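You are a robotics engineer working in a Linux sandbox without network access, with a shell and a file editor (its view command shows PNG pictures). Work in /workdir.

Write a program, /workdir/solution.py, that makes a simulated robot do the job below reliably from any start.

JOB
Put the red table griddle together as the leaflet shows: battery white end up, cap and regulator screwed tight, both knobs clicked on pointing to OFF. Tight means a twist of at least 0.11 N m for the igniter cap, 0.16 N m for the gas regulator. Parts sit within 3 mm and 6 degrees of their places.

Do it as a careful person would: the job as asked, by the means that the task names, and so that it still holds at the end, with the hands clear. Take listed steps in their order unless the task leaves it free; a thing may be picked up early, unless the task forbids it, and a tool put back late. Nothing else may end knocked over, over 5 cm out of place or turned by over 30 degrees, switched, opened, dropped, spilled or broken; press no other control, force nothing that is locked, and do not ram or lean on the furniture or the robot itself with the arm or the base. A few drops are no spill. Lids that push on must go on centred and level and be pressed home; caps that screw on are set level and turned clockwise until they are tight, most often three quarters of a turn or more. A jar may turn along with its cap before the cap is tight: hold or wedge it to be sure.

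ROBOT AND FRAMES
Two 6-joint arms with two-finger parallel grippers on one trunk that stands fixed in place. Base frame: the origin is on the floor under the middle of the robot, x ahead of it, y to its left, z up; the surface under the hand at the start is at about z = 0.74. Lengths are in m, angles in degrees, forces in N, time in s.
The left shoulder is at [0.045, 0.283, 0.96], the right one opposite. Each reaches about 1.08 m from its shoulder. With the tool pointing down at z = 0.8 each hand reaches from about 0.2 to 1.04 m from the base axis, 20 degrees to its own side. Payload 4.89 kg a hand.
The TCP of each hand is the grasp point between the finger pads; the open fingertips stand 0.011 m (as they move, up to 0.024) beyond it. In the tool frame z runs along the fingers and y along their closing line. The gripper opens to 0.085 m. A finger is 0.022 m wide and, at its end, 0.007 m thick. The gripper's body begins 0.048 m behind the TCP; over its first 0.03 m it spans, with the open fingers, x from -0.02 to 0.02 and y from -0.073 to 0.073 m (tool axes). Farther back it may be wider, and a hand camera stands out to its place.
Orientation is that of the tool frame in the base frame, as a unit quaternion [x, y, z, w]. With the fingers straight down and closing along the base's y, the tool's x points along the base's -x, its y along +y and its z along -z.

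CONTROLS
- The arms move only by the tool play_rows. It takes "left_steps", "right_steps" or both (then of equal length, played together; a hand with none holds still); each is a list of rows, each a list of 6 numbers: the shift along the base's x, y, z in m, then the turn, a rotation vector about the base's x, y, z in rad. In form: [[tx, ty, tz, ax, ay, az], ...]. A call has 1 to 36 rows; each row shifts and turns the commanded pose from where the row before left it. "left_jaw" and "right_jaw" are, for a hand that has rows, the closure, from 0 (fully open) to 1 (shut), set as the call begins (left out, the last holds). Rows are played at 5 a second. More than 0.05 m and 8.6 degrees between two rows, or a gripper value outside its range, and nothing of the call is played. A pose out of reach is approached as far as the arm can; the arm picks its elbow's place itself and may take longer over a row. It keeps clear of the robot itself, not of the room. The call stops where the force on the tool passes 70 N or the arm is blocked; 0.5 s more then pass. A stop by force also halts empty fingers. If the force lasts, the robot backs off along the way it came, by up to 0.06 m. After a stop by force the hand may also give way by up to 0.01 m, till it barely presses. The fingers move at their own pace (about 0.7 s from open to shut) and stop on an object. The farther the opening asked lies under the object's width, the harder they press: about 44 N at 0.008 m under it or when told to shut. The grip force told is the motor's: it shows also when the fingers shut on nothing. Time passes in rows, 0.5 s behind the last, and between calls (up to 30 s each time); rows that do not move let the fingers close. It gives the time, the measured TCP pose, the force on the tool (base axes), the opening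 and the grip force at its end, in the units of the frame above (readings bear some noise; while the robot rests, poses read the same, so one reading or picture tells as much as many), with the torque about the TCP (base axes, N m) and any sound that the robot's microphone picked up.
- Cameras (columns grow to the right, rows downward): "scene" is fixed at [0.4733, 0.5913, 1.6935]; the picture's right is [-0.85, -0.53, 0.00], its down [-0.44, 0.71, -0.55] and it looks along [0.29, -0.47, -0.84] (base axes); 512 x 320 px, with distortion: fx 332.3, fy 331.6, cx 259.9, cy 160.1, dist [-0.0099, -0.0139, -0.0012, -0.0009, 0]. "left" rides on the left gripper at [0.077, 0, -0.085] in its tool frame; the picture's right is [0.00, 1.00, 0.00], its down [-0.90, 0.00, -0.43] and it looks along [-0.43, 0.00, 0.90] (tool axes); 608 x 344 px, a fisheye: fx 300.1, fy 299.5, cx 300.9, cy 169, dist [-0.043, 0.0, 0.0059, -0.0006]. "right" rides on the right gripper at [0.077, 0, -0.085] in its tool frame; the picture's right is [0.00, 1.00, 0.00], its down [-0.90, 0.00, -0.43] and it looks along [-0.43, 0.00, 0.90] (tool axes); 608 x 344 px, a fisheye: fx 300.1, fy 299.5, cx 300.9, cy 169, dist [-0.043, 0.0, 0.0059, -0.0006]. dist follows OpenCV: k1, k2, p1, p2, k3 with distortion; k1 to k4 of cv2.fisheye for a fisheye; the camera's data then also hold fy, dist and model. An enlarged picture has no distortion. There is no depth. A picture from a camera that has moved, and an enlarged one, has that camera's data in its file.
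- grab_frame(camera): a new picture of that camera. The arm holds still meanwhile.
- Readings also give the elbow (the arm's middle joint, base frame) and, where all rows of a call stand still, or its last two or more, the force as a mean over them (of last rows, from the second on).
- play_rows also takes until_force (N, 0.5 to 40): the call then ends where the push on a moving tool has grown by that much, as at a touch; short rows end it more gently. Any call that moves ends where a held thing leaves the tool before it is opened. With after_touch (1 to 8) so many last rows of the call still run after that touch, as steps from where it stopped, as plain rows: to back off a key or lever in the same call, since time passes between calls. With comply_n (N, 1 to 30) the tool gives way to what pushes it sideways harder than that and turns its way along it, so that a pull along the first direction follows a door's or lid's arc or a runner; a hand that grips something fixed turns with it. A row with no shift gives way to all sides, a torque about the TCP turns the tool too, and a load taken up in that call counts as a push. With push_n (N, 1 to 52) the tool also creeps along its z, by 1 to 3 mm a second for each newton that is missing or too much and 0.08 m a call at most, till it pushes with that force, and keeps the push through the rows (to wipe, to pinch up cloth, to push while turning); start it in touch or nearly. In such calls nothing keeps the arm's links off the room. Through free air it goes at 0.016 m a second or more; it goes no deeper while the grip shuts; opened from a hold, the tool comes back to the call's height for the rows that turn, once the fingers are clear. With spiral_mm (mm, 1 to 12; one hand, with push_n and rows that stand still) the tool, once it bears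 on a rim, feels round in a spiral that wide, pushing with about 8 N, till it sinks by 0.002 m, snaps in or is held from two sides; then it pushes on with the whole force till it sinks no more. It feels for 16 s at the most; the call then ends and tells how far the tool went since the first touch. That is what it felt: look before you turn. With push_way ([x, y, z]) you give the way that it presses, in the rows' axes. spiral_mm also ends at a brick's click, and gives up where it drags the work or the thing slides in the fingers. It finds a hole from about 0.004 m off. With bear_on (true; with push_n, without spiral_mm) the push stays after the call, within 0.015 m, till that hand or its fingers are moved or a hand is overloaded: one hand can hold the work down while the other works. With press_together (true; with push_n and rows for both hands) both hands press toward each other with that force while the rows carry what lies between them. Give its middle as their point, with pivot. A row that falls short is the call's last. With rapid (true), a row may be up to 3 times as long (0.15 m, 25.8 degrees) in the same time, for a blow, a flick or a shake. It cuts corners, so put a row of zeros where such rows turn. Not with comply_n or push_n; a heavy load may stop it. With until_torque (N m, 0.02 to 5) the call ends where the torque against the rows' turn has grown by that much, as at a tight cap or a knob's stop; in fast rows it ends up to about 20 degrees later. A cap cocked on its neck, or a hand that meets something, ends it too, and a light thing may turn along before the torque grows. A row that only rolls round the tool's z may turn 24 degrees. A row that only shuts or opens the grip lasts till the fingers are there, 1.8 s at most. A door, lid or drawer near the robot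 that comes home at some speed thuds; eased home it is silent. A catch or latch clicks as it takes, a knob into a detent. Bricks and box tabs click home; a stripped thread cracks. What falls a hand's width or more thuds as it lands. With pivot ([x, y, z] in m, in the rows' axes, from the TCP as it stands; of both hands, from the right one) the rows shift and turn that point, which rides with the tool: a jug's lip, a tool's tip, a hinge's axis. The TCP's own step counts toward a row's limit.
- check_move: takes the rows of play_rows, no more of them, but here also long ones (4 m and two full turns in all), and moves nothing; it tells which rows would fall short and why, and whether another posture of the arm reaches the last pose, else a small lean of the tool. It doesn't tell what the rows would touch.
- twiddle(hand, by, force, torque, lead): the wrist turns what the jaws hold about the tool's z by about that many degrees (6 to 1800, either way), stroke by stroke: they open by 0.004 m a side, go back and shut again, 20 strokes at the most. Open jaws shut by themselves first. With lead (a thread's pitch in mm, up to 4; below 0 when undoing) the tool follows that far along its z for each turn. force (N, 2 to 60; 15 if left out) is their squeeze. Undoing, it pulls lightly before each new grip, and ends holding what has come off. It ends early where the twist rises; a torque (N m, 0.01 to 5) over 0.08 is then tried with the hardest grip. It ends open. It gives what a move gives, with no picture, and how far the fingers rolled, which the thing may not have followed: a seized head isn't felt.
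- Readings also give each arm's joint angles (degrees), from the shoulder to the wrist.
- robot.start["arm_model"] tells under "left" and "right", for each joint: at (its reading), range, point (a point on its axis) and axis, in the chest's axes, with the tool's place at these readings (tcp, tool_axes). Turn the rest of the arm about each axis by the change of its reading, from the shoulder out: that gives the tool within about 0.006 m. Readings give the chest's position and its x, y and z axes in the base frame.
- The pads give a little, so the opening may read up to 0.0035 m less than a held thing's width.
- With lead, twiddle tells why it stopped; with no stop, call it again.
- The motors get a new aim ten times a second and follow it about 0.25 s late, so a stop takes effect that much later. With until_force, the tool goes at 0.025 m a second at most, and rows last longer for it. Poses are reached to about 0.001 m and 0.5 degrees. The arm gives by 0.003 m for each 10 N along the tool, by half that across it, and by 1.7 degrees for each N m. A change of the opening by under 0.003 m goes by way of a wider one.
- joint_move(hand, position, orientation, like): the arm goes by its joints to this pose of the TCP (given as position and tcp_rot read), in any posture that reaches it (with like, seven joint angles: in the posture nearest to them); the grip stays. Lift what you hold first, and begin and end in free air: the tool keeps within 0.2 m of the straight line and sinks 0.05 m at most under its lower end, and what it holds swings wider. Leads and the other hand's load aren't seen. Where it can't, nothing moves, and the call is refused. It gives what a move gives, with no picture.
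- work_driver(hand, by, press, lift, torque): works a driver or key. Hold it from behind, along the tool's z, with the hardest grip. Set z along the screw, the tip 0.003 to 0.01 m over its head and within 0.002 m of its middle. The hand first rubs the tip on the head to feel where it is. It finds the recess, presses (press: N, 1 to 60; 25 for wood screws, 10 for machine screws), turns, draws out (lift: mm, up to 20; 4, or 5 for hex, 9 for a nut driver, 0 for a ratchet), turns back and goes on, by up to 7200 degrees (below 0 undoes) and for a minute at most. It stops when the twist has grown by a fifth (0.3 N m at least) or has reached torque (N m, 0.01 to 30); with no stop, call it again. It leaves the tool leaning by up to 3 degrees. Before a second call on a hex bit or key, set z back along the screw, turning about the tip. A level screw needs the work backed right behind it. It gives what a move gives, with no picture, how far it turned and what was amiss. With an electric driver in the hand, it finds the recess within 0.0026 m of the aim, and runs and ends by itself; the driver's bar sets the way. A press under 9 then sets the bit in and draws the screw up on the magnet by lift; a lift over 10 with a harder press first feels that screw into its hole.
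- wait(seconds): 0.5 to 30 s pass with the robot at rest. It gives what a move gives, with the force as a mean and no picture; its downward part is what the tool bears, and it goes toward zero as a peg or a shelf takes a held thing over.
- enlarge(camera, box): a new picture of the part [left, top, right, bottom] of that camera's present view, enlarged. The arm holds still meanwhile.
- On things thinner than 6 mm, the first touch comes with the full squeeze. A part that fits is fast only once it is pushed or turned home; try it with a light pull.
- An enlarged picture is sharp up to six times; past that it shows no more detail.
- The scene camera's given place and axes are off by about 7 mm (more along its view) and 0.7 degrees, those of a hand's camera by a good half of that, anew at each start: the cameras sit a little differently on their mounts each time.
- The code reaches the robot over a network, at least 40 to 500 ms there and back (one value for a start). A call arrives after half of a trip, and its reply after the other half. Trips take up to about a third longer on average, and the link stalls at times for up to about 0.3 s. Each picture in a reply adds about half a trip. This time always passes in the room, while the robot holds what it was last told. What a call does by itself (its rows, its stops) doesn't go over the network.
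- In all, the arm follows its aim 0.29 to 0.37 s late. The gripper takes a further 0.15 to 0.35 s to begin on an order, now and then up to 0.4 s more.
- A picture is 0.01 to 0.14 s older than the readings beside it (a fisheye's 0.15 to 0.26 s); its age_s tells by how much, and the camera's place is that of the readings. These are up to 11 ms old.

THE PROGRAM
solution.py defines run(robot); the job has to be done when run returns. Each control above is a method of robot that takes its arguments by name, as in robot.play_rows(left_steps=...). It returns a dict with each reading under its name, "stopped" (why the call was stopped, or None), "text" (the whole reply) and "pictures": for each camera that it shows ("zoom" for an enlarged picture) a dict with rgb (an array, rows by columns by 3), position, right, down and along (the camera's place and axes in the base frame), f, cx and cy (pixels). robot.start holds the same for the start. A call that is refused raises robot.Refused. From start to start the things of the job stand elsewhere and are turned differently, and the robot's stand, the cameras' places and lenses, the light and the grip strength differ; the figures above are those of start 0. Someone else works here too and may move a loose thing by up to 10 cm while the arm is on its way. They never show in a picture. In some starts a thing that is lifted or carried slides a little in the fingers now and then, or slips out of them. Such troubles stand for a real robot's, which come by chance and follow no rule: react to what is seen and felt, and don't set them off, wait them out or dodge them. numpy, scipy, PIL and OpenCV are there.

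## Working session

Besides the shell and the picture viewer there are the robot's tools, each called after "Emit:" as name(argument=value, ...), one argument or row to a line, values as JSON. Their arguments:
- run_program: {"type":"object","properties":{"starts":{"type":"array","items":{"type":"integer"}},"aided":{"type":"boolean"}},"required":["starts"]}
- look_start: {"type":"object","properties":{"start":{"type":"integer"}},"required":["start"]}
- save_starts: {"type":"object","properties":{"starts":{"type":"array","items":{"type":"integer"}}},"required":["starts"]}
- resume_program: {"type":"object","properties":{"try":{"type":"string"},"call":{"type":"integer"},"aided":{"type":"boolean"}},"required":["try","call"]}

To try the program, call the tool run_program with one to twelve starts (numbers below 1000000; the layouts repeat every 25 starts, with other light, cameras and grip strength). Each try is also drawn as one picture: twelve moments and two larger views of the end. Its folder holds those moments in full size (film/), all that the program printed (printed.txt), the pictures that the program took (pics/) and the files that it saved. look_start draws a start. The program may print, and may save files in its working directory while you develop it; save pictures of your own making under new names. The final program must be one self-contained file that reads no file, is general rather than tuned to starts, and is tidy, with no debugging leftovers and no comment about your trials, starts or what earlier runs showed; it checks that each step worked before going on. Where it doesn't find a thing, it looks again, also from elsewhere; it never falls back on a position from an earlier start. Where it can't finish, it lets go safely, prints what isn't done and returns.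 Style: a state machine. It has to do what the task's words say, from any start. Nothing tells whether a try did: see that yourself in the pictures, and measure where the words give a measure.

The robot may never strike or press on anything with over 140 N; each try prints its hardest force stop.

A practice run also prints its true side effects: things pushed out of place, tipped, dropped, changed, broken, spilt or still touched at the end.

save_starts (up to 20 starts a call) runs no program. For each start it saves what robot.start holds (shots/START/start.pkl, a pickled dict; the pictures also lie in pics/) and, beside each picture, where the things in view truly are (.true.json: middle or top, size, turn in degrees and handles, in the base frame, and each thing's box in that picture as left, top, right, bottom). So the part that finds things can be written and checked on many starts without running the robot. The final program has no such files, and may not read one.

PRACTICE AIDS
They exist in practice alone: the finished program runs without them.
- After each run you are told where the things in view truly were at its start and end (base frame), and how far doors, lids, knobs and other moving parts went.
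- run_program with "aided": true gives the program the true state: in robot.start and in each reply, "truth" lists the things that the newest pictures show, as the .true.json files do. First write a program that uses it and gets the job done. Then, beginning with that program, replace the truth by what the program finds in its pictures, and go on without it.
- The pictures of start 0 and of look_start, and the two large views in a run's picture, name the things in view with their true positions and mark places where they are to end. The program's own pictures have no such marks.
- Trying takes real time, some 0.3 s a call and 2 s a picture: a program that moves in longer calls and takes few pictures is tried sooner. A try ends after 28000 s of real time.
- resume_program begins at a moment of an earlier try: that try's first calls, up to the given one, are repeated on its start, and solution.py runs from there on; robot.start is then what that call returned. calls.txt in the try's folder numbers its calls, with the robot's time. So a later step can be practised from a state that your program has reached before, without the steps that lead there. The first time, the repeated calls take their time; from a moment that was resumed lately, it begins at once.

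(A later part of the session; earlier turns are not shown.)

```bash
cd /workdir/dev; sed -n 1,330p src/g_job.py
```

```text
# ---------------------------------------------------------------- the job

# Where the hands look from, as (side, x, y, heading): the first round always, the others while something is missing.
SURVEY_ROUNDS = [
    [('right', 840, -240, 0), ('right', 700, -220, 0), ('left', 840, 400, 0), ('left', 700, 420, 0), ('left', 720, 100, 0)],
    [('left', 850, 100, 0), ('left', 800, 280, 70), ('left', 800, 500, -70),
     ('right', 800, -100, -70), ('right', 820, -280, 70), ('right', 720, 20, 0)],
    [('right', 680, -300, -90), ('right', 680, -60, 90), ('left', 680, 180, -90), ('left', 680, 580, 90),
     ('left', 880, 580, 0)]]
GAZE = (-45, 0, -160)   # the tool's offset, in its own axes, from a point that its camera looks at

State = enum.Enum('State', 'CALIBRATE SURVEY CHOOSE OVERVIEW APPROACH GRASP JOIN SLIDE DRAG CARRY AIM HAND_OVER '
                           'SEAT CLICK RETRY RELEASE SCREW UNSCREW CHECK INSPECT RECOVER LOOK_AROUND PARK DONE')


class Job:
    """The state machine. Each state is a method that returns the next state or raises Trouble."""

    def __init__(self, robot):
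        self.robot, self.world, self.sounds = robot, World(), []
        self.hands = {side: Hand(robot, side, self.sounds) for side in ('left', 'right')}
        self.hand = self.hands['right']
        self.helper = None      # the other hand, while it holds the part too
        self.part = None        # what is to be gripped
        self.sled = None        # what is to be slid along the table by that grip, if anything
        self.way = None         # how far that is to slide
        self.plan = None
        self.taken_from = None  # where the part lay
        self.focus = None       # where to look first after a trouble
        self.gazed = None       # the place that was looked at closely since anything was last moved
        self.looks = self.tries = self.troubles = 0

    def run(self, state=State.CALIBRATE):
        while state is not State.DONE:
            try:
                state = getattr(self, state.name.lower())()
            except Exception as trouble:    # whatever it was, the hands let go safely and look anew
                print(f'{state.name}: {trouble}')
                self.troubles += 1
                state = State.DONE if state is State.PARK else State.PARK if self.troubles > 20 else State.RECOVER
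        left = [part.kind.name for part in self.world.parts if not part.done]
        print('Not done: ' + ', '.join(left) if left else 'The griddle is put together.')

    # ---- moving about

    def use(self, hand):
        """Clears the other hand away."""
        if hand is not self.hand:
            self.travel(self.hand.home)
            self.hand = hand

    def travel(self, target, opening=None):
        """Takes the hand, with what it holds, over all that is in the way."""
        hand, held = self.hand, self.world.riders(self.hand)
        start = hand.pose
        points = np.vstack([hand_shape(round(width)).hull for width in (hand.opening, opening or hand.opening)]
                           + [moved(part.local, part.shape.hull) for part in held])
        points = np.vstack([points @ between(start, target, share)[:3, :3].T for share in (0, 0.33, 0.67, 1)])
        hang = -points[:, 2].min()
        radius = norm(points[points[:, 2] < 55 - hang, :2], axis=1).max()
        top = self.world.top_along(start[:3, 3], target[:3, 3], radius + 15, *held)
        height = hang + (top + 12 if held else max(top + 20, TABLE_TOP + 80))
        path = [hand.drawn_in(raised(pose, height - pose[2, 3])) for pose in (start, target) if pose[2, 3] < height - 3]
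        if not held or target[2, 3] >= height - 3:
            path.append(target)
        hand.go(*path, step=25 if held else 45, opening=opening)

    def back_off(self):
        """Opens the fingers a little and rises clear of the table's things."""
        hand = self.hand
        hand.set_jaws(hand.opening + 10)
        hand.go(hand.drawn_in(withdrawn(hand.pose, max(25, TABLE_TOP + 130 - hand.pose[2, 3]))), step=15)

    def dismiss(self):
        """The helping hand, if there is one, lets go and clears away."""
        if self.helper:
            hand, self.hand, self.helper = self.hand, self.helper, None
            hand.partner = self.hand.partner = None
            try:
                self.back_off()
                self.travel(self.hand.home)
            finally:
                self.hand = hand

    def feel_hold(self):
        if not self.hand.holds(self.plan.pick.hold.width):
            raise Trouble(f'the {self.part.kind.name} is not in the fingers as it should be')

    # ---- finding things

    def calibrate(self):
        for hand in self.hands.values():
            hand.set_jaws(51)
            for offset in (0, 60, 120):
                mount = camera_mount(hand.picture(NEAR_BOX), hand.opening)
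                if mount is not None:
                    hand.mount = mount
                    break
                hand.go(shift(80 + offset, -160 * hand.sign) @ hand.home)
            else:
                print(f'The {hand.side} camera does not make out its fingers.')
                return State.PARK
        return State.SURVEY

    def survey(self):
        """Finds everything that lies on the table."""
        world, views = self.world, {side: [] for side in self.hands}
        for viewpoints, least in zip(SURVEY_ROUNDS, (0.76, 0.7, LIKELY)):
            for side, x, y, yaw in viewpoints:
                self.use(self.hands[side])
                self.travel(shift(x, y, TABLE_TOP + 270) @ turn(z=yaw) @ DOWN, 85)
                views[side].append(self.hand.look())
                world.add_table(views[side][-1])
            missing = world.review(views.values(), least)
            if not missing:
                if not world.surveyed:
                    world.note_clutter(views['left'] + views['right'])
                return State.CHOOSE
        print('Not found: ' + ', '.join(thing.kind.name for thing in missing))
        return State.PARK

    def gaze_at(self, point):
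        """Views of a place on the table from up to three sides."""
        self.gazed = point = np.r_[point[:2], TABLE_TOP]
        yaws = np.array([100, 0, -100]) * (1 if heading(self.hand.pose) > 0 else -1) + (0, 25, -25)[self.troubles % 3]
        poses = {hand: [pose for yaw in yaws if (pose := hand.leaning(point, yaw, GAZE, range(0, 31, 5))) is not None]
                 for hand in self.hands.values()}
        self.use(max(poses, key=lambda hand: (len(poses[hand]), hand.sign * (point[1] - 40) + 200 * (hand is self.hand))))
        views = []
        for pose in poses[self.hand]:
            self.travel(pose, 85)
            views.append(self.hand.look())
        return views

    def look_around(self):
        """Looks closely where something has gone wrong."""
        views = self.gaze_at(self.focus)
        return State.CHOOSE if views and not self.world.review([views], 0.7) else State.SURVEY

    def refind(self, thing, views):
        """Measures a thing anew, after the one that it rides on."""
        base = thing.base
        if base:
            self.refind(base, views)
        merit, pose = self.world.confirm(thing, views, RIDING if base else RESTING)
        if not credible(merit, pose, thing.pose):
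            self.focus = thing.centre
            if base:
                thing.put(None)
            raise Trouble(f'the {thing.kind.name} is not where it was')
        pose = pointed(thing.kind, pose, views)
        if base is None:
            self.world.place(thing, pose)
        elif not thing.kind.sheet:      # a sheet that leans in its slot is set upright by the pads
            thing.put(pose, base)

    # ---- deciding

    def pull_needed(self, sled, parts, place):
        """How far a thing has to come along its own axis till the parts' places on it are handy."""
        hands = [self.hands['left' if part.pose[1, 3] > 40 else 'right'] for part in parts]
        for pull in range(0, 130, 5):
            if all(handy(hand, part.kind, sled.pose @ shift(-pull) @ place(part)) for hand, part in zip(hands, parts)):
                return pull and pull + 5
        return 0

    def free_slide(self, sled, way):
        """As much of the way as a thing can slide without meeting another or the table's edge."""
        free, least = np.zeros(3), min(3, self.world.room(sled, sled.pose) - 0.5)
        for share in np.linspace(0, 1, int(norm(way) / 8) + 2)[1:]:
            if self.world.room(sled, shift(*share * way) @ sled.pose) < least:
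                break
            free = share * way
        return free

    def slides(self, todo):
        """The slides that are due before the next part, each as (what slides, what is gripped, the way)."""
        body, block, guards = self.world.body, self.world.block, self.world.riders(self.world.block)
        pulls = [self.pull_needed(body, [part], lambda part: shift(10) @ part.seat) for part in todo]
        if pulls[0]:
            yield body, body, -(max(pulls) + 4) * body.pose[:3, 0]
        if todo[0] in guards:
            back = (block.home - block.pose)[:3, 3] * [1, 1, 0]
            if len(guards) == 1 and norm(back) > 25:
                yield block, guards[0], back
            elif len(guards) > 1:
                yield block, guards[-1], -self.pull_needed(block, guards[:1], attrgetter('local')) * block.pose[:3, 0]

    def choose(self):
        """Takes the next part, or first slides the body or the guard block to where the arms reach it."""
        world = self.world
        for part in world.parts:
            if part.kind.clicks and 'pop' in self.sounds:
                part.done = False
        self.sounds.clear()
        todo = [part for part in world.parts if not part.done]
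        if not todo or todo[0].attempts >= 14:
            return State.PARK
        part = todo[0]
        part.attempts += 1
        world.sort_twins(part)
        self.part, self.sled, self.looks, self.tries = part, None, 0, 0
        if part.base is world.body and part.kind.lead:
            return State.SCREW
        if not part.kind.clicks and not part.kind.lead and world.sits(part, part.pose):
            part.put(world.seat(part), world.body)
            return State.INSPECT
        if part.base is None and part.fallen and (self.gazed is None or norm((part.centre - self.gazed)[:2]) > 50):
            self.focus = part.centre
            return State.LOOK_AROUND
        for sled, handle, whole in self.slides(todo) if part.attempts < 5 else ():
            for way in np.outer((1, 0.75, 0.5), self.free_slide(sled, whole)):
                if norm(way) > 6 and self.slide_plan(handle, way):
                    self.part, self.sled, self.way = handle, sled, way
                    return State.APPROACH
        return State.OVERVIEW if part.kind.heavy else State.APPROACH

    def body_views(self, ahead):
        """The left hand's views from high over the body, so far ahead of its middle."""
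        self.use(self.hands['left'])
        views = []
        for y in (-70, 70):
            self.travel(self.hand.drawn_in(self.world.body.pose @ shift(ahead, y, 240) @ DOWN), 85)
            views.append(self.hand.look())
        return views

    def overview(self):
        """Before the plate covers them, measures the body and looks whether the parts that lie loose in it are there."""
        world, views = self.world, self.body_views(0)
        self.refind(world.body, views)
        for part in world.riders(world.body):
            if not part.kind.clicks and not part.kind.lead and world.shown(views, part, part.pose) > 1:
                merit, pose = world.confirm(part, views, RIDING)
                part.done = merit > LIKELY and world.sits(part, pose)
        return State.APPROACH if all(part.done for part in world.parts[:-1]) else State.CHOOSE

    # ---- taking a part

    def planner(self, part, lift=True):
        return Planner(self.world, list(self.hands.values()), part, part.pose, lift)

    def slide_plan(self, handle, way):
        goals = shift(*way) @ handle.pose @ np.array(handle.kind.same)
        return self.planner(handle, lift=False).move(Purpose.SLIDE, lambda hold: goals, handle.kind.lean)

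    def make_room(self):
        """Chooses the shortest slide of the plate or the body after which there is a way to take the part."""
        world, part = self.world, self.part
        sleds = [sled for sled in (world.plate, world.body) if sled.base is None and not sled.fallen
                 and (sled is part or clearance(sled.shape, sled.pose, part.shape, part.pose, 60) < 60)]
        for length, sled, yaw in itertools.product((25, 50, 90), sleds, range(0, 360, 45)):
            way = moved(turn(z=yaw), (length, 0, 0))
            if norm(self.free_slide(sled, way) - way) < 1 and self.slide_plan(sled, way):
                world.push(sled, way)
                helps = self.planner(part).any_way()
                world.push(sled, -way)
                if helps:
                    self.part, self.sled, self.way, self.looks = sled, sled, way, 0
                    return True
        return False

    def hover(self):
        tool = self.plan.pick.tool
        return withdrawn(tool, max(self.part.points()[:, 2].max() + 35, TABLE_TOP + 80) + 26 - tool[2, 3])

    def look_from_above(self, *heights):
        views = []
        for height in heights:
            self.travel(self.hand.drawn_in(raised(self.hover(), height)), 60)
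            views.append(self.hand.look())
        self.looks += 1
        self.refind(self.part, views)

    def approach(self):
        """Hovers over the part and looks at it, until the plan made from that look starts right there."""
        part, self.focus = self.part, self.part.centre
        self.plan = self.slide_plan(part, self.way) if self.sled else self.planner(part).any_way()
        if self.plan is None and not self.sled and self.make_room():
            return State.APPROACH
        if self.plan is None or self.looks > 4:
            if part.base is None and part.fallen:
                part.put(None)
            raise Trouble(f'no way to take the {part.kind.name}')
        self.use(self.plan.pick.hand)
        hover, here = self.hover(), self.hand.pose
        if self.looks and norm((hover - here)[:3, 3]) < 30 and norm(rotvec(hover @ inv(here))) < 35:
            return State.DRAG if self.plan.purpose is Purpose.DRAG else State.GRASP
        self.look_from_above(0)
        return State.APPROACH

    def grasp(self):
        """Comes down round the part, makes sure that it is still there, and shuts the fingers."""
        hand, part, pick = self.hand, self.part, self.plan.pick
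        tool = withdrawn(pick.tool, 3 * pick.hold.flat)
        hand.go(hand.drawn_in(withdrawn(tool, hand.pose[2, 3] - tool[2, 3])), opening=pick.hold.width + pick.spare)
        if not hand.move(tool, step=5, until_force=6) and hand.pose[2, 3] > tool[2, 3] + 3:
            raise Trouble(f'the fingers met something on their way to the {part.kind.name}')
        merit, pose = self.world.confirm(part, [hand.look()], RIDING if part.base else RESTING)
        unseen = merit < (FAINT / 2 if self.sled else FAINT) and part.attempts < 4
        if unseen or merit > LIKELY and norm((pose - part.pose)[:2, 3]) > 7:
            raise Trouble(f'the {part.kind.name} is not between the fingers')
        hand.settle(tool, 1.3)
        if pick.hold.flat:
            hand.move(tool @ shift(z=12), step=2, until_force=3)
        hand.set_jaws(0)
        self.feel_hold()
        if self.sled:
            return State.SLIDE
        if self.plan.purpose is Purpose.BRACE:
            return State.JOIN
        self.take(hand, pick)
        hand.pair(self.helper)
        self.taken_from, self.gazed = pick.pose if part.shape.lowest(pick.pose) < TABLE_TOP + 10 else None, None
        return State.CARRY

    def join(self):
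        """While one hand keeps its hold, the other comes over the part's far side."""
        self.helper, self.plan = self.hand, self.plan.then
        self.hand = self.plan.pick.hand
        self.look_from_above(110, 0)
        self.plan.pick.pose = self.part.pose
        return State.GRASP

    def take(self, hand, stance):
        """Notes the part as held. The pads have centred it and, unless the other hand has it too, turned it to their faces."""
        off = inv(hand.pose) @ stance.tool
        if self.helper:
            self.part.put(shift(*-off[1, 3] * hand.pose[:3, 1]) @ stance.pose, hand)
```

```bash
cd /workdir/dev; sed -n 331,620p src/g_job.py; cat wrap.py build.py t28.py
```

```text
        else:
            self.part.put(hand.pose @ shift(off[0, 3], 0, off[2, 3]) @ inv(stance.hold.tool), hand)

    def slide(self):
        hand, sled, start = self.hand, self.sled, self.hand.pose
        hand.move(shift(*self.way) @ start, step=5, until_force=35)
        self.world.push(sled, (hand.pose - start)[:2, 3])
        self.let_go()
        self.refind(sled, [hand.look()])
        return State.CHOOSE

    def drag(self):
        """Presses the shut fingers on a sheet and draws it along to where it can be taken."""
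        hand, part, plan = self.hand, self.part, self.plan
        tool, way = plan.pick.tool, (moved(plan.put.pose, part.shape.centre) - part.centre) * [1, 1, 0]
        hand.go(hand.drawn_in(raised(tool, hand.pose[2, 3] - tool[2, 3])), opening=0)
        hand.move(raised(tool, 8), step=5, until_force=4)
        if not hand.stopped:
            hand.move(raised(tool, -14), step=2, until_force=3)
        hand.bear_down(5, rows_between(hand.pose, shift(*way) @ hand.pose, 4))
        part.put(plan.put.pose)
        self.focus = part.centre
        self.back_off()
        return State.LOOK_AROUND

    # ---- putting it in its place

    def goal_tool(self):
        """The tool's pose with the part at its goal."""
        goal = self.plan.put.pose
        if self.plan.purpose is Purpose.SEAT:
            seats = self.world.seat(self.part) @ np.array(self.part.kind.same)
            goal = seats[norm(seats - goal, axis=1)[:, :3].sum(1).argmin()]
        return goal @ inv(self.part.local)

    def carry(self):
        over = {Purpose.SEAT: self.part.kind.entry + 15, Purpose.STAGE: 15, Purpose.PASS: 0}
        self.travel(raised(self.goal_tool(), over[self.plan.purpose]))
        self.feel_hold()
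        return State.AIM

    def aim(self):
        """Measures how the part sits in the fingers and, in the same picture, where its seat is."""
        hand, part, world, views = self.hand, self.part, self.world, [self.hand.look()]
        if self.helper:     # the plate hides its seat, so the pictures only correct the hands' readings
            self.helper.look()
            return State.SEAT
        if self.plan.purpose is Purpose.SEAT:
            self.refind(world.body, views)
        merit, pose = world.confirm_held(part, views)
        if merit < FAINT:
            raise Trouble(f'the {part.kind.name} is not made out in the fingers')
        part.put(pointed(part.kind, pose, views), hand)
        if self.plan.purpose is Purpose.PASS:
            return State.HAND_OVER
        tool = raised(self.goal_tool(), part.kind.rest * (self.plan.purpose is Purpose.SEAT))
        if world.gap(hand_shape(self.plan.put.hold.width), tool, part) < -2.5:
            raise Trouble(f'the {part.kind.name} has slid too far in the fingers')
        return State.SEAT

    def hand_over(self):
        """The other hand comes from its side and grips the part; only then does this one let go."""
        giver, plan = self.hand, self.plan
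        take = replace(plan.then.pick, pose=self.part.pose @ inv(plan.put.pose) @ plan.then.pick.pose)
        taker, ready = take.hand, take.tool @ shift(z=-80)
        taker.go(ready, opening=take.hold.width + take.spare)
        if taker.move(take.tool, step=5, until_force=5):
            taker.settle(take.tool, 1.3)
            taker.set_jaws(0)
        if not taker.holds(take.hold.width):
            taker.set_jaws(take.hold.width + take.spare)
            taker.go(ready, taker.home, step=25)
            giver.set_jaws(0)
            raise Trouble(f'the {taker.side} hand did not get hold of the {self.part.kind.name}')
        giver.set_jaws(plan.put.hold.width + plan.put.spare)
        self.take(taker, take)
        self.plan, self.taken_from = plan.then, None
        try:
            giver.go(giver.pose @ shift(z=-80), giver.home, step=25)
        finally:
            self.hand = taker
        return State.CARRY

    def seat(self):
        """Lowers the part onto its seat or the table; where it bears too high, it feels round for the way in."""
        hand, kind, goal = self.hand, self.part.kind, self.goal_tool()
        seating = self.plan.purpose is Purpose.SEAT
        entry, rest, slop = (kind.entry, kind.rest, kind.slop) if seating else (2, 0, 6)
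        hand.go(raised(goal, max(hand.pose[2, 3] - goal[2, 3], entry + 4)), step=25)
        if hand.move(raised(goal, entry + 3), step=5, until_force=6):
            hand.settle(raised(goal, entry + 3), 0.45 if seating else 3)
            hand.move(raised(goal, rest - (0 if seating and kind is BATTERY else 3)), step=2, until_force=kind.touch)
            self.feel_hold()
            if seating and kind.spiral:
                self.feel_round(goal)
            elif seating and hand.height_over(goal) > rest + slop:
                hand.bear_down(8, spiral_mm=3)
        self.feel_hold()
        if hand.height_over(goal) > rest + slop and not self.clicked():
            return State.RETRY
        return State.CLICK if seating and kind.clicks else State.RELEASE

    def feel_round(self, goal):
        """Bears lightly on the part in a widening spiral till it sinks in. A sheet also shifts away from an end that bears."""
        hand, part, kind = self.hand, self.part, self.part.kind
        spiral = [(0.15 + i / 42) * (i > 0) * moved(turn(z=30 * i), (1, 0, 0)) * np.r_[kind.spiral, 0] for i in range(37)]
        for ways in np.split(np.diff(moved(turn(z=heading(goal)), spiral), axis=0), 9):
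            height, along = hand.height_over(goal), part.pose[:3, 1]
            if height < kind.slop:
                break
            leverage = hand.leverage(self.world.seat(part)[:3, 3] + 21 * UP) @ along
            ways -= 0.22 * np.sign(leverage) * along * (kind.sheet and abs(leverage) > 60)
            hand.bear_down(kind.touch, np.c_[ways / 1000, 0 * ways].tolist() + [STILL] * 2)
            self.feel_hold()
            if hand.height_over(goal) < height - 2:
                hand.move(raised(hand.pose, -3 - hand.height_over(goal)), step=2, until_force=kind.touch)

    def clicked(self):
        return self.sounds[-1:] == ['snap']

    def click(self):
        """Pushes a little harder each time, till the part is heard to click on; keeps pushing, as a pull loosens it."""
        for push in (8, 12, 16):
            if not self.clicked():
                self.hand.bear_down(push)
        self.hand.move(raised(self.hand.pose, -2.5))
        return State.RELEASE if self.clicked() else State.RETRY

    def retry(self):
        """Lifts a part that has not gone home, to aim anew."""
        hand, kind = self.hand, self.part.kind
        hand.go(raised(hand.pose, max(10, self.goal_tool()[2, 3] + kind.entry + 15 - hand.pose[2, 3])), step=10)
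        self.feel_hold()
        self.tries += 1
        if self.tries > 3:
            raise Trouble(f'the {kind.name} does not go home')
        return State.AIM

    def let_go(self):
        """Opens the fingers a little and rises to where the camera sees the part."""
        hand = self.hand
        hand.set_jaws(hand.opening + 10)
        clear = self.part.points()[:, 2].max() + 30 - hand.pose[2, 3]
        hand.go(withdrawn(hand.pose, max(clear, 10)), step=12)
        hand.go(raised(hand.pose, 28), opening=60)

    def release(self):
        part, world, self.focus = self.part, self.world, self.part.centre
        if self.plan.purpose is Purpose.STAGE:
            world.place(part, self.plan.put.pose)
            self.let_go()
            return State.CHOOSE
        part.put(world.seat(part), world.body)
        if part.kind.lead:
            return State.SCREW
        self.dismiss()
        self.let_go()
        return State.CHECK

    def straddle(self):
        """Brings the open fingers upright round a part that sits on its thread; gives that stance."""
        part, hold = self.part, self.part.kind.plain_holds[0]
        poses = raised(part.pose, part.kind.rest) @ np.array(ROUND)
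        options = [stance for hand in self.hands.values() for stance in stances(hand, hold, poses, lift=False)]
        if not options:
            raise Trouble(f'no hand reaches the {part.kind.name} from above')
        stance = min(options, key=lambda stance: (stance.hand is not self.hand,
                                                  abs(heading(stance.tool) - heading(self.plan.put.tool))))
        hand = stance.hand
        self.use(hand)
        if norm((stance.tool - hand.pose)[:3, 3]) > 25:
            self.travel(raised(stance.tool, 70), hold.width + 10)
        hand.set_jaws(hold.width + 10)
        hand.go(stance.tool, step=10)
        hand.settle(stance.tool, 0.7)
        return stance

    def screw(self):
        """Screws the part on till it is tight. One that binds early or never is not on its thread."""
        hand, part, kind = self.straddle().hand, self.part, self.part.kind
        for _ in range(3):
            part.rolled += hand.screw(1080, torque=kind.twist, lead=kind.lead)
            tight = 'torque asked for' in hand.text
            if tight or part.rolled > 2500:
                break
        self.let_go()
        if tight and part.rolled > 540:
            return State.CHECK
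        return State.UNSCREW

    def unscrew(self):
        """Takes the part off its thread, to set it anew."""
        part, stance = self.part, self.straddle()
        stance.hand.screw(-1800, lead=-part.kind.lead)
        part.rolled, self.taken_from = 0.0, None
        part.put(stance.pose)
        if not stance.hand.holds(stance.hold.width):
            raise Trouble(f'the {part.kind.name} does not come off its thread')
        stance.hand.set_jaws(0)
        self.take(stance.hand, replace(stance, pose=stance.hand.pose @ inv(stance.hold.tool)))
        return State.RETRY

    def measure(self, views, spread):
        """Where the part is seen near its seat, or None."""
        self.refind(self.world.body, views)
        merit, pose = self.world.confirm(self.part, views, spread)
        return pointed(self.part.kind, pose, views) if merit > LIKELY else None

    def accept(self, pose):
        """Tells whether the part sits in its place. One that clicks on is done only if it was not heard to come loose."""
        part = self.part
        sits = pose is not None and self.world.sits(part, pose)
        part.done = sits and (self.clicked() or not part.kind.clicks)
        if sits and part.kind.clicks:
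            self.sounds.clear()
        return sits

    def check(self):
        """Looks whether the part sits in its place; at a sheet, from the side."""
        hand, part = self.hand, self.part
        if part.kind.sheet:
            sides = [about(part.centre + 26 * UP, np.r_[0, 0, 0, lean * part.pose[:3, 1]]) @ hand.pose for lean in (-25, 25)]
            hand.go(hand.drawn_in(min(sides, key=lambda pose: norm(pose[:3, 3] - hand.shoulder))), opening=85)
        views = self.body_views(-70) if part.kind.heavy else [hand.look()]
        return State.CHOOSE if self.accept(self.measure(views, RIDING)) else State.INSPECT

    def inspect(self):
        """Looks at a doubtful part from three sides."""
        part, self.focus = self.part, self.part.centre
        pose = self.measure(self.gaze_at(part.centre), TUMBLED)
        if self.accept(pose):
            return State.CHOOSE
        if part.kind.lead and pose is not None and misfit(part.kind, pose, part.pose)[0] < 12:
            return State.UNSCREW
        part.put(pose)
        if part.kind.clicks:
            self.sounds.clear()
        if pose is not None and self.world.possible(part, pose):
            return State.CHOOSE
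        raise Trouble(f'the {part.kind.name} does not sit in its place')

    # ---- troubles and the end

    def resting_tool(self, part):
        """The tool's pose with the held part back where it was taken, or else on a free spot; None if there is none."""
        hand, shape = self.hand, hand_shape(round(self.hand.opening + 10))
        lowered = raised(part.pose, TABLE_TOP - min(part.shape.lowest(part.pose), shape.lowest(hand.pose)))
        spots = [shift(*spot - part.centre[:2]) @ lowered for spot in self.world.free_spots(part)]
        tools = (pose @ inv(part.local) for pose in [self.taken_from] + spots * (not part.kind.heavy) if pose is not None)
        return next((tool for tool in tools if hand.reaches(tool) and self.world.gap(shape, tool, part) > -2), None)

    def set_down(self):
        """Frees the hands; what they still hold is lowered till it bears."""
        for part in self.world.riders(self.hand):
            self.focus, lost = part.centre, 'left the tool' in self.hand.stopped
            hands = sorted({self.hand, self.helper or self.hand}, key=attrgetter('opening'))
            if lost or hands[0].opening < 1:
                part.put(None)
                if self.helper:
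                    self.helper, self.hand = hands
                    self.dismiss()
                    if self.hand.opening > 1:
                        self.hand.move(raised(self.hand.pose, TABLE_TOP + 45 - self.hand.pose[2, 3]), step=3, until_force=5)
                continue
            hand, tool = self.hand, self.resting_tool(part)
            if tool is not None and norm((tool - hand.pose)[:3, 3]) > 5 and self.troubles < 22:
                self.travel(raised(tool, 25))
            hand.move(raised(hand.pose, TABLE_TOP - 5 - part.shape.lowest(part.pose)), step=3, until_force=7)
            self.focus = part.centre
            part.put(part.pose)
        self.dismiss()
        self.back_off()

    def recover(self):
        self.set_down()
        return State.LOOK_AROUND if self.world.surveyed else State.SURVEY

    def park(self):
        self.set_down()
        self.travel(self.hand.home)
        return State.DONE


def run(robot):
    Job(robot).run()


# ======================= development wrapper (not part of the final program)
import pickle, base64, time, sys, traceback
np.set_printoptions(suppress=True, linewidth=200)
def _v(T): return None if T is None else np.round(np.r_[T[:3,3],rotvec(T)],1)
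class _Proxy:
    def __init__(s, r, n): s._r=r; s.n=n; s.start=r.start; s.Refused=r.Refused; s.truth=None; s.pic=None; s.clock=0
    def __getattr__(s, name):
        f=getattr(s._r,name)
        def call(**k):
            s.n+=1; r=f(**k); s.truth=r.get('truth') or s.truth; s.clock=r.get('clock',s.clock)
            if name in('enlarge','grab_frame'):
                s.pic=list(r['pictures'].values())[0]; return r
            h=k.get('hand') or ('left' if 'left_steps' in k else 'right')
            t=[l[:150] for l in r['text'].split('\n') if not l.startswith(('left_','right_','chest','clock','left joints','right joints'))]
            o={a:(round(b,2) if isinstance(b,float) else b) for a,b in k.items() if not a.endswith('_steps') and a!='hand'}
            if 'push_n' in k: t.append(f"M={r[h+'_moment']}")
            if 'left_steps' in k and 'right_steps' in k: t.append(f"R p={np.round(np.array(r['right_position'])*1000,1)} F={r['right_wrist_force']} w={r['right_gripper_width']*1000:.1f}")
            _log(f"   #{s.n} t={r['clock']:.0f} {h[0]} {name[:4]} n={len(k.get(h+'_steps',[]))} {o or ''} p={np.round(np.array(r[h+'_position'])*1000,1)} F={r[h+'_wrist_force']} w={r[h+'_gripper_width']*1000:.1f} g={r[h+'_gripper_force']} {t or ''}")
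            return r
        return call
_LOG=open('log.txt','w')
def _log(*a): print(*a,file=_LOG,flush=True)
def _dplan(p,kind):
    st=lambda s: dict(vars(s),hand=s.hand.side,hold=[i for i,h in enumerate(kind.holds) if h is s.hold][0])
    try: return p and dict(purpose=p.purpose.name,pick=st(p.pick),put=st(p.put),then=_dplan(p.then,kind))
    except IndexError: return None
def _lplan(d,kind,H):
    st=lambda s: Stance(**dict(s,hand=H[s['hand']],hold=kind.holds[s['hold']]))
    return d and Plan(Purpose[d['purpose']],st(d['pick']),st(d['put']),_lplan(d['then'],kind,H))
def _dump(job):
    W=job.world; H=job.hands
    ref=lambda b: None if b is None else b.side if isinstance(b,Hand) else W.things.index(b)
    return dict(things=[dict({k:v for k,v in vars(t).items() if k not in('kind','shape','seat')},base=ref(t.base)) for t in W.things],table=W.table,clutter=W.clutter,surveyed=W.surveyed,
        hands={h:{k:v for k,v in vars(x).items() if k not in('robot','sounds','partner')} for h,x in H.items()},helper=job.helper and job.helper.side,partner=bool(job.hand.partner),hand=job.hand.side,part=ref(job.part),sled=ref(job.sled),
        plan=job.part and _dplan(job.plan,job.part.kind),rest={k:v for k,v in vars(job).items() if k not in('robot','world','hands','hand','part','sled','plan','sounds','helper') and not callable(v)})
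def _load(d,robot):
    robot.start=dict(robot.start,**_START0) if robot else None
    job=Job(robot); W=job.world; H=job.hands
    ref=lambda b: None if b is None else H[b] if isinstance(b,str) else W.things[b]
    for t,x in zip(W.things,d['things']): vars(t).update(x,base=ref(x['base']))
    W.table,W.clutter,W.surveyed=d['table'],d['clutter'].reshape(-1,3),d['surveyed']
    for h,x in d['hands'].items(): vars(H[h]).update(x)
    job.hand=H[d['hand']]; job.part=ref(d['part']); job.sled=ref(d['sled']); vars(job).update(d['rest'])
    job.helper=H.get(d.get('helper')); job.hand.partner=job.helper if d.get('partner') else None
    job.plan=d['plan'] and _lplan(d['plan'],job.part.kind,H)
    return job
def _pack(x):
    if isinstance(x,np.ndarray): return ('ND',x.tolist(),str(x.dtype))
    if isinstance(x,np.generic): return x.item()
    if isinstance(x,dict): return {k:_pack(v) for k,v in x.items()}
    if isinstance(x,list): return [_pack(v) for v in x]
    return x
def _unpack(x):
    if isinstance(x,tuple) and x and x[0]=='ND': return np.array(x[1],x[2])
    if isinstance(x,dict): return {k:_unpack(v) for k,v in x.items()}
    if isinstance(x,list): return [_unpack(v) for v in x]
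    return x
def _st(s): return f"{s.hand.side[0]} w{s.hold.width}+{s.spare} c{s.cost:.1f} lean{angle(-s.tool[:3,2],UP):.0f} hd{heading(s.tool):.0f} at{s.tool[:3,3].round()}"
def _pl(p): return 'none' if p is None else f"{p.purpose.name} [{_st(p.pick)}] -> [{_st(p.put)}]"+(' then '+_pl(p.then) if p.then else '')
_START0={}
def run(robot):
    R=_unpack(RESUME); px=_Proxy(robot,R['call'] if R else 0)
    if R: _START0.update(R['start'])
    start0=R['start'] if R else {k:robot.start[k] for k in('arm_model','chest axes','chest position')}
    job=_load(R['job'],px) if R else Job(px); states=[]; looks=[]; W=job.world; cur=['']
    confirm0,hunt0,look0=World.confirm,World.hunt,Hand.look
    def logged(f0):
      def confirm(w,t,views,*a,**k):
        t0=time.process_time(); m,T=f0(w,t,views,*a,**k)
        _log(f"      confirm {t.kind.name} m={m:.2f} d={_v(inv(t.pose)@T)} at {T[:3,3].round()} {time.process_time()-t0:.1f}s")
        if looks: looks[-1]['fits'].append((t.kind.name,T,m))
        return m,T
      return confirm
    def hunt(w,t,views,tumbled):
        t0=time.process_time(); m,T=hunt0(w,t,views,tumbled)
        if m>.3 or tumbled: _log(f"      hunt{'T' if tumbled else ''} {t.kind.name} m={m:.2f} at {None if T is None else moved(T,t.shape.centre).round()} up {None if T is None else T[2,:3].round(2)} {time.process_time()-t0:.1f}s")
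        return m,T
    def look(hand):
        v=look0(hand); pic=dict(px.pic); pic['rgb']=cv2.imencode('.png',pic['rgb'])[1]
        looks.append(dict(n=px.n,state=cur[0],pic=pic,hand=hand.side,job=_dump(job),truth=px.truth,fits=[])); _log(f"   #{px.n} look {hand.side[0]}"); return v
    lev0=Hand.leverage
    def lev(h,p): r=lev0(h,p); _log('      leverage',r.round(),'F',h.force); return r
    Hand.leverage=lev
    World.confirm,World.confirm_held,World.hunt,Hand.look=logged(confirm0),logged(World.confirm_held),hunt,look
    def traced(st,f):
        def g():
            if st.name in STOP(job,px): print('STOP at',st.name,px.n); return State.DONE
            cur[0]=st.name; states.append(dict(call=px.n,state=st.name,job=_dump(job),start=start0))
            _log(f"{st.name} #{px.n} {job.part and job.part.kind.name} {'slide '+job.sled.kind.name if job.sled else ''}")
            k=len(looks); plan=job.plan; t0=time.process_time()
            try: return f()
            except (Trouble,px.Refused) as e: _log('!!! TROUBLE',e); print('#',px.n,end=' '); raise
            except Exception: _log('!!! CRASH',traceback.format_exc()); raise
            finally:
                if job.plan is not plan and st.name=='APPROACH': _log('      plan',_pl(job.plan),f'{time.process_time()-t0:.1f}s')
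                for l in looks[k:]: l['after']=_dump(job); pickle.dump(l,open(f"look{l['n']:03d}.pkl",'wb')); l['pic']=None
                pickle.dump(_pack(states),open('states.pkl','wb'))
        return g
    if 'DROP' in STOP(job,px):
        # practice only: let a part fall on the way now and then, to exercise the recovery
        rng=np.random.default_rng(int(abs(px.start['left_position'][0])*1e4)+px.n); carry0=job.carry; dropped=[]
        def carry():
            h=job.hand; p=job.part
            if p in dropped or job.helper or job.plan.purpose is not Purpose.SEAT: return carry0()
            dropped.append(p)
            if rng.random()>DROP_P(p.kind): return carry0()
            got=[]; h.play=lambda rows,*a,**k: got.extend(rows); h.go=h.move; job.travel(raised(job.goal_tool(),p.kind.entry+15)); del h.play,h.go
            top=next((i for i,r in enumerate(got) if r==STILL),1); k=int(min(len(got)-1,top+rng.choice([-1,0,1,2,3,4,5,6,8,10]))); k=max(k,1)
            h.play(got[:k]); at=h.pose[:3,3].copy(); h.play(got[k:k+3],p.kind.width+3.5 if hasattr(p.kind,'width') else job.plan.pick.hold.width+3.5)
            h.play([STILL],job.plan.pick.hold.width+20); h.play([STILL]*2,0); _log('DROPPED',p.kind.name,at.round()); print('DROPPED',p.kind.name,px.n)
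            job.feel_hold(); return State.AIM
        job.carry=carry
    only=[x for x in STOP(job,px) if isinstance(x,tuple) and x[0]=='ONLY']
    if only:
        for i,p in enumerate(W.parts): p.done=i not in only[0][1:]
    if 'SKEW' in STOP(job,px):
        # practice only: aim the plate a little wrong, to exercise the feeling round
        aim0=job.aim; rng2=np.random.default_rng(int(abs(px.start['right_position'][0])*1e4))
        def aim():
            if job.helper and job.tries==0 and rng2.random()<.5:
                e=rng2.normal(0,1,3)*[1.2,1.2,.4]; _log('SKEW',e.round(2)); job.part.local=job.part.local@motion([e[0],e[1],0,0,0,e[2]])
            r=aim0()
            if job.part.kind.sheet and job.tries==0 and job.part.attempts==1 and job.plan.purpose is Purpose.SEAT and rng2.random()<.75:
                e=[rng2.normal(0,.25),rng2.choice([-1,1])*rng2.uniform(1,3),0]; _log('SKEW',np.round(e,2)); job.part.local=job.part.local@shift(*e)
            return r
        job.aim=aim
    for st in State:
        if st is not State.DONE: setattr(job,st.name.lower(),traced(st,getattr(job,st.name.lower())))
    job.run(State[R['state']] if R else State.CALIBRATE)
    print('clock',px.clock,'calls',px.n,'cpu',round(time.process_time()))
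def DROP_P(kind): return 1 if kind is LONG_GUARD else .5
"""build.py final | build.py dev [stop-expression] [run-folder call [state]]"""
import glob,sys,pickle
s=''.join(open(f).read() for f in sorted(glob.glob('/workdir/dev/src/[a-h]_*.py')))
if sys.argv[1]=='dev':
    stop=sys.argv[2] if len(sys.argv)>2 and sys.argv[2] else '()'; R=None
    if len(sys.argv)>4:
        L=[x for x in pickle.load(open(f'/workdir/runs/{sys.argv[3]}/states.pkl','rb')) if x['call']==int(sys.argv[4]) and (len(sys.argv)<6 or x['state']==sys.argv[5])]
        R=L[0]; print('resume',R['state'],R['call'])
    s+=open('/workdir/dev/wrap.py').read()+f'\nRESUME={R!r}\ndef STOP(job,px): return {stop}\n'
open('/workdir/solution.py','w').write(s); compile(s,'solution.py','exec'); print(len(s.split('\n')),'lines')
from t27 import *
from vl import _R
from t11 import _pl
for run,n,k in [(('029_start78',74,7),('029_start80',67,7))[int(sys.argv[1])]]+[('029_start80',46,7)]*int(sys.argv[1]):
    W,p,views=get(run,[n],k); job=Job(_R); job.world=W; job.part=p
    for k in range(5):
        t0=time.time(); plan=job.planner(p).any_way()
        print(run,k,p.centre.round(),p.pose[2,:3].round(2),(_pl(plan)+str(moved(plan.put.pose,p.shape.centre).round()) if plan else None),f'{time.time()-t0:.0f}s',flush=True)
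        if plan is None or plan.purpose not in(Purpose.DRAG,Purpose.STAGE): break
        p.put(plan.put.pose)
```

```bash
cd /workdir/dev; for f in t11 t12 t27 t23 t26 t8 t10; do echo "=== $f"; cat $f.py; done; cat vl.py lg.py
```

```text
=== t11
"""offline: survey + plans for each part"""
from vl import *
def _st(s): return f"{s.hand.side[0]} w{s.hold.width}+{s.spare} c{s.cost:.1f} lean{angle(-s.tool[:3,2],UP):.0f} hd{heading(s.tool):.0f}"
def _pl(p): return 'none' if p is None else f"{p.purpose.name} [{_st(p.pick)}] -> [{_st(p.put)}]"+(' then '+_pl(p.then) if p.then else '')
if __name__=='__main__':
  for run in sys.argv[1:]:
    L=[load(run,n,True) for n in looks(run)[:5]]; Wo=L[-1][2]
    W=World(); views={'left':[],'right':[]}
    for l,v,*_ in L: views[l['hand']].append(v); W.add_table(v)
    t0=time.time(); out=[]
    for t in W.loose():
        t1=time.time(); m,T=W.seek(t,views.values())
        if m>.76: W.place(t,T)
        d=min([norm(moved(P,sh.centre)-moved(T,t.shape.centre)) for _,sh,P in truth_things([x for l in L for x in l[0]['truth']]) if sh is t.shape],default=-1) if T is not None else -1
        out.append(f"{t.kind.name.split()[-1]} {m:.2f}/{d:.1f}")
    W.note_clutter(views['left']+views['right']); pickle.dump(([(t.local,t.home) for t in W.things],W.table,W.clutter),open(f'/tmp/world_{run}.pkl','wb'))
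    print(run,len(W.clutter),f'{time.time()-t0:.0f}s',' '.join(out),flush=True)
=== t12
"""offline: nominal plans from true places"""
from t11 import *
from t11 import _pl
from vl import _R
class R:
    Refused=RuntimeError
def job_for(s):
    run=f'016_start{s}' if s<8 else f'017_start{s+25}'
    R.start=pickle.load(open(f'/workdir/shots/{s}/start.pkl','rb')); job=Job(R); W=job.world
    Wo=load(run,looks(run)[4],True)[2]
    for t,o in zip(W.things,Wo.things):
        if t.base is None: W.place(t,o.pose)
    W.table=Wo.table; W.surveyed=True
    return job
if __name__=='__main__':
  for s in map(int,sys.argv[1:]):
    job=job_for(s); W=job.world; print('== start',s,vec(W.body.pose))
    for _ in range(20):
        if job.choose() is State.PARK: break
        part=job.part; t0=time.time()
        P=Planner(W,list(job.hands.values()),part,part.pose,lift=not job.sled)
        if job.sled:
            goals=shift(*job.way)@part.pose@np.array(part.kind.same); plan=P.move(Purpose.SLIDE,lambda hold:goals,part.kind.lean)
            print(' slide',job.sled.kind.name,job.way.round(),_pl(plan),f'{time.time()-t0:.1f}s'); job.sled.put(shift(*job.way)@job.sled.pose); continue
        plan=P.any_way(); print(' ',part.kind.name,_pl(plan),f'{time.time()-t0:.1f}s',flush=True)
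        if plan and plan.purpose is Purpose.STAGE: part.put(plan.put.pose); continue
        part.put(W.seat(part),W.body); part.done=True
=== t27
from vl import *
from vl import _R
from drops import crop
def get(run,ns,k):
    L=[load(run,n) for n in ns]; l,_,W,h,_=load(run,ns[-1],True); return W,W.parts[k],[x[1] for x in L]
if __name__=='__main__':
  W,p,views=get('029_start75',[54,56,58],7); print(W.table.round().tolist()); p.put(None)
  for slot in W.slots(p):
    m,T=W.confirm_slot(p,views,slot); M=Match(*W.outlook(p,views),RESTING)
    print(slot[:3,3].round(),round(m,2),vec(inv(slot)@T),M.shares(T[None],0).round(2),M.tally(T[None],0)[1].round(2),M.due,W.shown(views,p,slot))
  ims=[]
  for ns in ([60,62,64],[66,68,70],[72,74,76]):
    W,p,views=get('029_start75',ns,7); T=p.pose
    shape,vs=W.outlook(p,views); vs=[v.for_hunting(W.on_table) for v in vs]; M=Match(shape,vs,TUMBLED)
    print(p.centre.round(),M.judge(T)[0].round(2),M.shares(T[None],0).round(2),M.tally(T[None],0)[1].round(2),plain_face(shape,vs,T[None]))
    for v in views:
        im,A=crop(v,p.centre,130,330); Mi=cv2.invertAffineTransform(A)
        for u in v.among([(W.body.shape,W.body.pose,1)]).edge_points(p.shape,T)[1][::3]: cv2.circle(im,tuple(((Mi@np.r_[u,1])*16).astype(int)),12,(255,0,255),-1,cv2.LINE_AA,4)
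        ims.append(im)
  tile(ims,3,'/workdir/pics/v.png')
=== t23
from t21 import *
for n,i in enumerate(G):
    if n%2!=int(sys.argv[1]): continue
    try: W,p,views,truth=case(i)
    except Exception as e: print(n,e); continue
    t0=time.time(); out=[]
    for s in W.slots(p):
        m,T=W.confirm_slot(p,views,s); out.append(f"{m:.2f}{'*' if norm(moved(T,p.shape.centre)-truth)<8 else ''}/{Match(*W.outlook(p,views),RIDING).tally(s[None],0)[1,0,0]:.1f}")
    m,T=W.hunt(p,views,True); e=norm(moved(T,p.shape.centre)-truth)
    pickle.dump((m,T),open(f'/tmp/guard{n}.pkl','wb'))
    print(n,i if not isinstance(i,tuple) else i[0],'slots',*out,'| hunt',f'{m:.2f} e{e:.0f}',T[2,:3].round(2),f'{time.time()-t0:.0f}s',flush=True)
=== t26
"""plans for the saved guard cases"""
from vl import *
from vl import _R
from t11 import _pl
import time
def world(n):
    d=pickle.load(open(f'/tmp/gw{n}.pkl','rb')); job=Job(_R); W=job.world
    for t,(b,l,h) in zip(W.things,d['things']): t.base=None if b is None else W.things[b]; t.local=l; t.home=h
    W.table,W.clutter,W.surveyed=d['table'],d['clutter'],True
    job.part=p=W.things[d['k']]; p.put(d['T']); return job,W,p,d['ok']
if __name__=='__main__':
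  for n in ([int(x) for x in sys.argv[2:]] or range(21)):
    if n%2!=int(sys.argv[1]) and len(sys.argv)<3: continue
    job,W,p,ok=world(n)
    if not ok: continue
    for k in range(5):
        t0=time.time(); plan=job.planner(p).any_way()
        print(n,k,p.centre.round(),p.pose[2,:3].round(2),(_pl(plan)[:60]+str(moved(plan.put.pose,p.shape.centre).round()) if plan else None),f'{time.time()-t0:.0f}s',flush=True)
        if plan is None: print('   room',job.make_room() and (job.sled.kind.name,job.way.round())); break
        if plan.purpose not in(Purpose.DRAG,Purpose.STAGE): break
        p.put(plan.put.pose)
=== t8
from drops import *
import os
C=pickle.load(open('drops.pkl','rb'))
ims=[]
ids=list(map(int,sys.argv[2:]))
for run in sorted({C[i]['run'][-2:] for i in ids}):
  found={}; R='017_start'+run; L=[load(R,n,True) for n in looks(R)[:5]]; W0=L[-1][2]; W0.note_clutter([x[1] for x in L]); print(run,len(W0.clutter),W0.clutter[W0.on_table(W0.clutter+[0,0,0])|(depth_in(W0.table,W0.clutter)>30)].min(0,initial=9999).round())
  for i,c in enumerate(C):
    if not c['run'].endswith(run): continue
    if i not in ids:
        if os.path.exists(f'/tmp/good{i}.pkl'): found.update(pickle.load(open(f'/tmp/good{i}.pkl','rb')))
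        continue
    L=[load(c['run'],n) for n in c['looks'][-3:]]; l,_,W,h,p=load(c['run'],c['looks'][-1],True)
    W.clutter=W0.clutter
    for k,T in found.items(): W.things[k].put(T)
    views=[x[1] for x in L]; t0=time.time()
    [W.place(t,W.confirm(t,views)[1]) for t in (W.body,W.block,W.parts[-1]) if t.pose is not None and t.base is None and W.shown(views,t,t.pose)>1]; t0=time.time(); p.put(None); W.surveyed=True; m,T=W.seek(p,[views]); m0=0
    if T is None: print(i,c['name'],'none'); continue
    ctr=moved(T,p.shape.centre); e=None if c['truth'] is None else (ctr-c['truth'][:3]).round()
    if e is not None and norm(e)<9: found[W.things.index(p)]=T; pickle.dump({W.things.index(p):T},open(f'/tmp/good{i}.pkl','wb'))
    print(i,c['name'],f'{m0:.2f} {m:.2f}',e,'up',T[2,:3].round(2),f'{time.time()-t0:.0f}s',flush=True)
    c['found']=(m,T); pickle.dump((c,dict(found)),open(f'/tmp/found{i}.pkl','wb'))
    v=views[1]; im,M=crop(v,ctr if c['truth'] is None else c['truth'][:3],max(55,p.shape.radius*1.25),168)
    for u in v.edge_points(p.shape,T)[1][::3]: cv2.circle(im,tuple(((u-M[:,2])/M[0,0]*16).astype(int)),8,(255,0,255),-1,cv2.LINE_AA,4)
    cv2.putText(im,f"{i} {m:.2f}",(3,12),0,.45,(0,255,255)); ims.append(im)
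tile(ims,9,f'/workdir/pics/{sys.argv[1]}.png')
=== t10
from drops import *
ims=[]
for i in map(int,sys.argv[1:]):
    c,found=pickle.load(open(f'/tmp/found{i}.pkl','rb')); m,T=c['found']
    for n in c['looks'][-3:]:
        l,v,W,h,p=load(c['run'],n); s=300/v.size[0]
        im=cv2.resize(np.clip(v.rgb[...,::-1]*1.3,0,255).astype(np.uint8),None,fx=s,fy=s,interpolation=cv2.INTER_AREA)
        for u in v.edge_points(p.shape,T)[1][::3]: cv2.circle(im,tuple((u*s*16).astype(int)),10,(255,0,255),-1,cv2.LINE_AA,4)
        cv2.circle(im,tuple((v.project(c['truth'][None,:3])[0]*s).astype(int)),4,(0,255,255),1)
        im=im[::-1,::-1].copy(); cv2.putText(im,f"{i} {m:.2f}",(3,12),0,.45,(0,255,255)); ims.append(im)
tile(ims,6,'/workdir/pics/v.png')
"""vl.py run n [n ...] [-raw] [-s scale] : montage of looks with the model after the state drawn"""
from lib import *
import sys
class _R: start=pickle.load(open('/workdir/shots/0/start.pkl','rb'))
def world_of(d):
    W=World(); H={h:Hand(_R,h,[]) for h in('left','right')}
    for h,x in d['hands'].items(): vars(H[h]).update(x)
    ref=lambda b: None if b is None else H[b] if isinstance(b,str) else W.things[b]
    for t,x in zip(W.things,d['things']): vars(t).update(x,base=ref(x['base']))
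    W.table=d['table']; W.clutter=d.get('clutter',W.clutter); W.surveyed=d.get('surveyed',False); return W,H,ref(d['part'])
def load(run,n,after=False):
    l=pickle.load(open(f'/workdir/runs/{run}/look{n:03d}.pkl','rb')); pic=dict(l['pic']); pic['rgb']=cv2.imdecode(pic['rgb'],1)
    W,H,part=world_of(l['after' if after else 'job']); h=H[l['hand']]
    v=View(pic,h.mount,h.tint); v=v.among([(hand_shape(l['job']['hands'][l['hand']]['opening'],False),v.tool,0.7)])
    return l,v,W,h,part
def looks(run): return sorted(int(f[-7:-4]) for f in glob.glob(f'/workdir/runs/{run}/look*.pkl'))
def tile(ims,cols,out):
    h=max(i.shape[0] for i in ims); w=max(i.shape[1] for i in ims); rows=(len(ims)+cols-1)//cols
    M=np.zeros((h*rows,w*cols,3),np.uint8)
    for k,i in enumerate(ims): M[k//cols*h:k//cols*h+i.shape[0],k%cols*w:k%cols*w+i.shape[1]]=i
    cv2.imwrite(out,M)
if __name__=='__main__':
    a=sys.argv[1:]; raw='-raw' in a; a=[x for x in a if x!='-raw']; S=None
    if '-s' in a: i=a.index('-s'); S=float(a[i+1]); del a[i:i+2]
    ims=[]; run=None; items=[]
    for x in a:
        if '_' in x: run=x
        else: items.append((run,int(x)))
    for run,n in items:
        l,v,W,h,part=load(run,n,True)
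        its=[] if raw else [(t.shape,t.pose if t.base is not h else v.tool@t.local) for t in W.known()]
        cols=1 if len(items)==1 else 2 if len(items) in(2,4) else 3 if len(items)<10 else 4
        s=S or min(1500/cols,900)/v.size[0]; im=None
        base=draw(v,[],s,1.3)[::-1,::-1].copy()
        for sh,T in its:
            vv=v.among([(a_,b_,0.5) for a_,b_ in its if b_ is not T])
            P,uv,nn=vv.edge_points(sh,T)
            if not len(P): continue
            o,g=vv.nearest_edges(uv,nn,2)
            for u,oo,gg in list(zip(uv,o,g))[::2]: cv2.circle(base,tuple((((u+.5)*s-.5)*16).astype(int)),12,(255,0,255) if gg<2.4 else (0,255,0) if abs(oo)<1 else (255,255,0),-1,cv2.LINE_AA,4)
        im=base[::-1,::-1].copy(); cv2.putText(im,f"{run} {n} {l['state']}",(5,15),0,.5,(0,255,255),1); ims.append(im)
    tile(ims,cols,'/workdir/pics/v.png')
"""lg.py run [from [to]] : compact log"""
import sys,re
run=sys.argv[1]; a=int(sys.argv[2]) if len(sys.argv)>2 else 0; b=int(sys.argv[3]) if len(sys.argv)>3 else 99999; n=0
for l in open(f'/workdir/runs/{run}/log.txt'):
    m=re.search(r'#(\d+)',l)
    if m: n=int(m[1])
    if not a<=n<=b: continue
    l=re.sub(r' +',' ',l.rstrip())
    l=re.sub(r"\{'(left|right)_jaw': ([\d.]+)\}",lambda m:f'jaw{85*(1-float(m[2])):.0f}',l)
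    for x,y in(("'",""),(' play',''),('until_force: ','uf'),('[ ','['),(' ]',']'),(', ',' '),('-0. ','0 '),(' 0. ',' 0 '),('; the commanded pose is now the measured one',''),('stopped in row','row'),(' (right hand)',''),(' (left hand)',''),('push_way: [0 0 -1]',''),('the push on the tool grew by','push+')): l=l.replace(x,y)
    l=re.sub(r'F=\[(\S+) (\S+) (\S+)\]',lambda m:'F=[%.0f %.0f %.0f]'%tuple(map(float,m.groups())) if max(abs(float(x)) for x in m.groups())>1.8 else '',l)
    l=re.sub(r' g=0\.\d','',l); l=re.sub(r' t=\d+','',l); l=re.sub(r' +',' ',l)
    print(l[:260])
```

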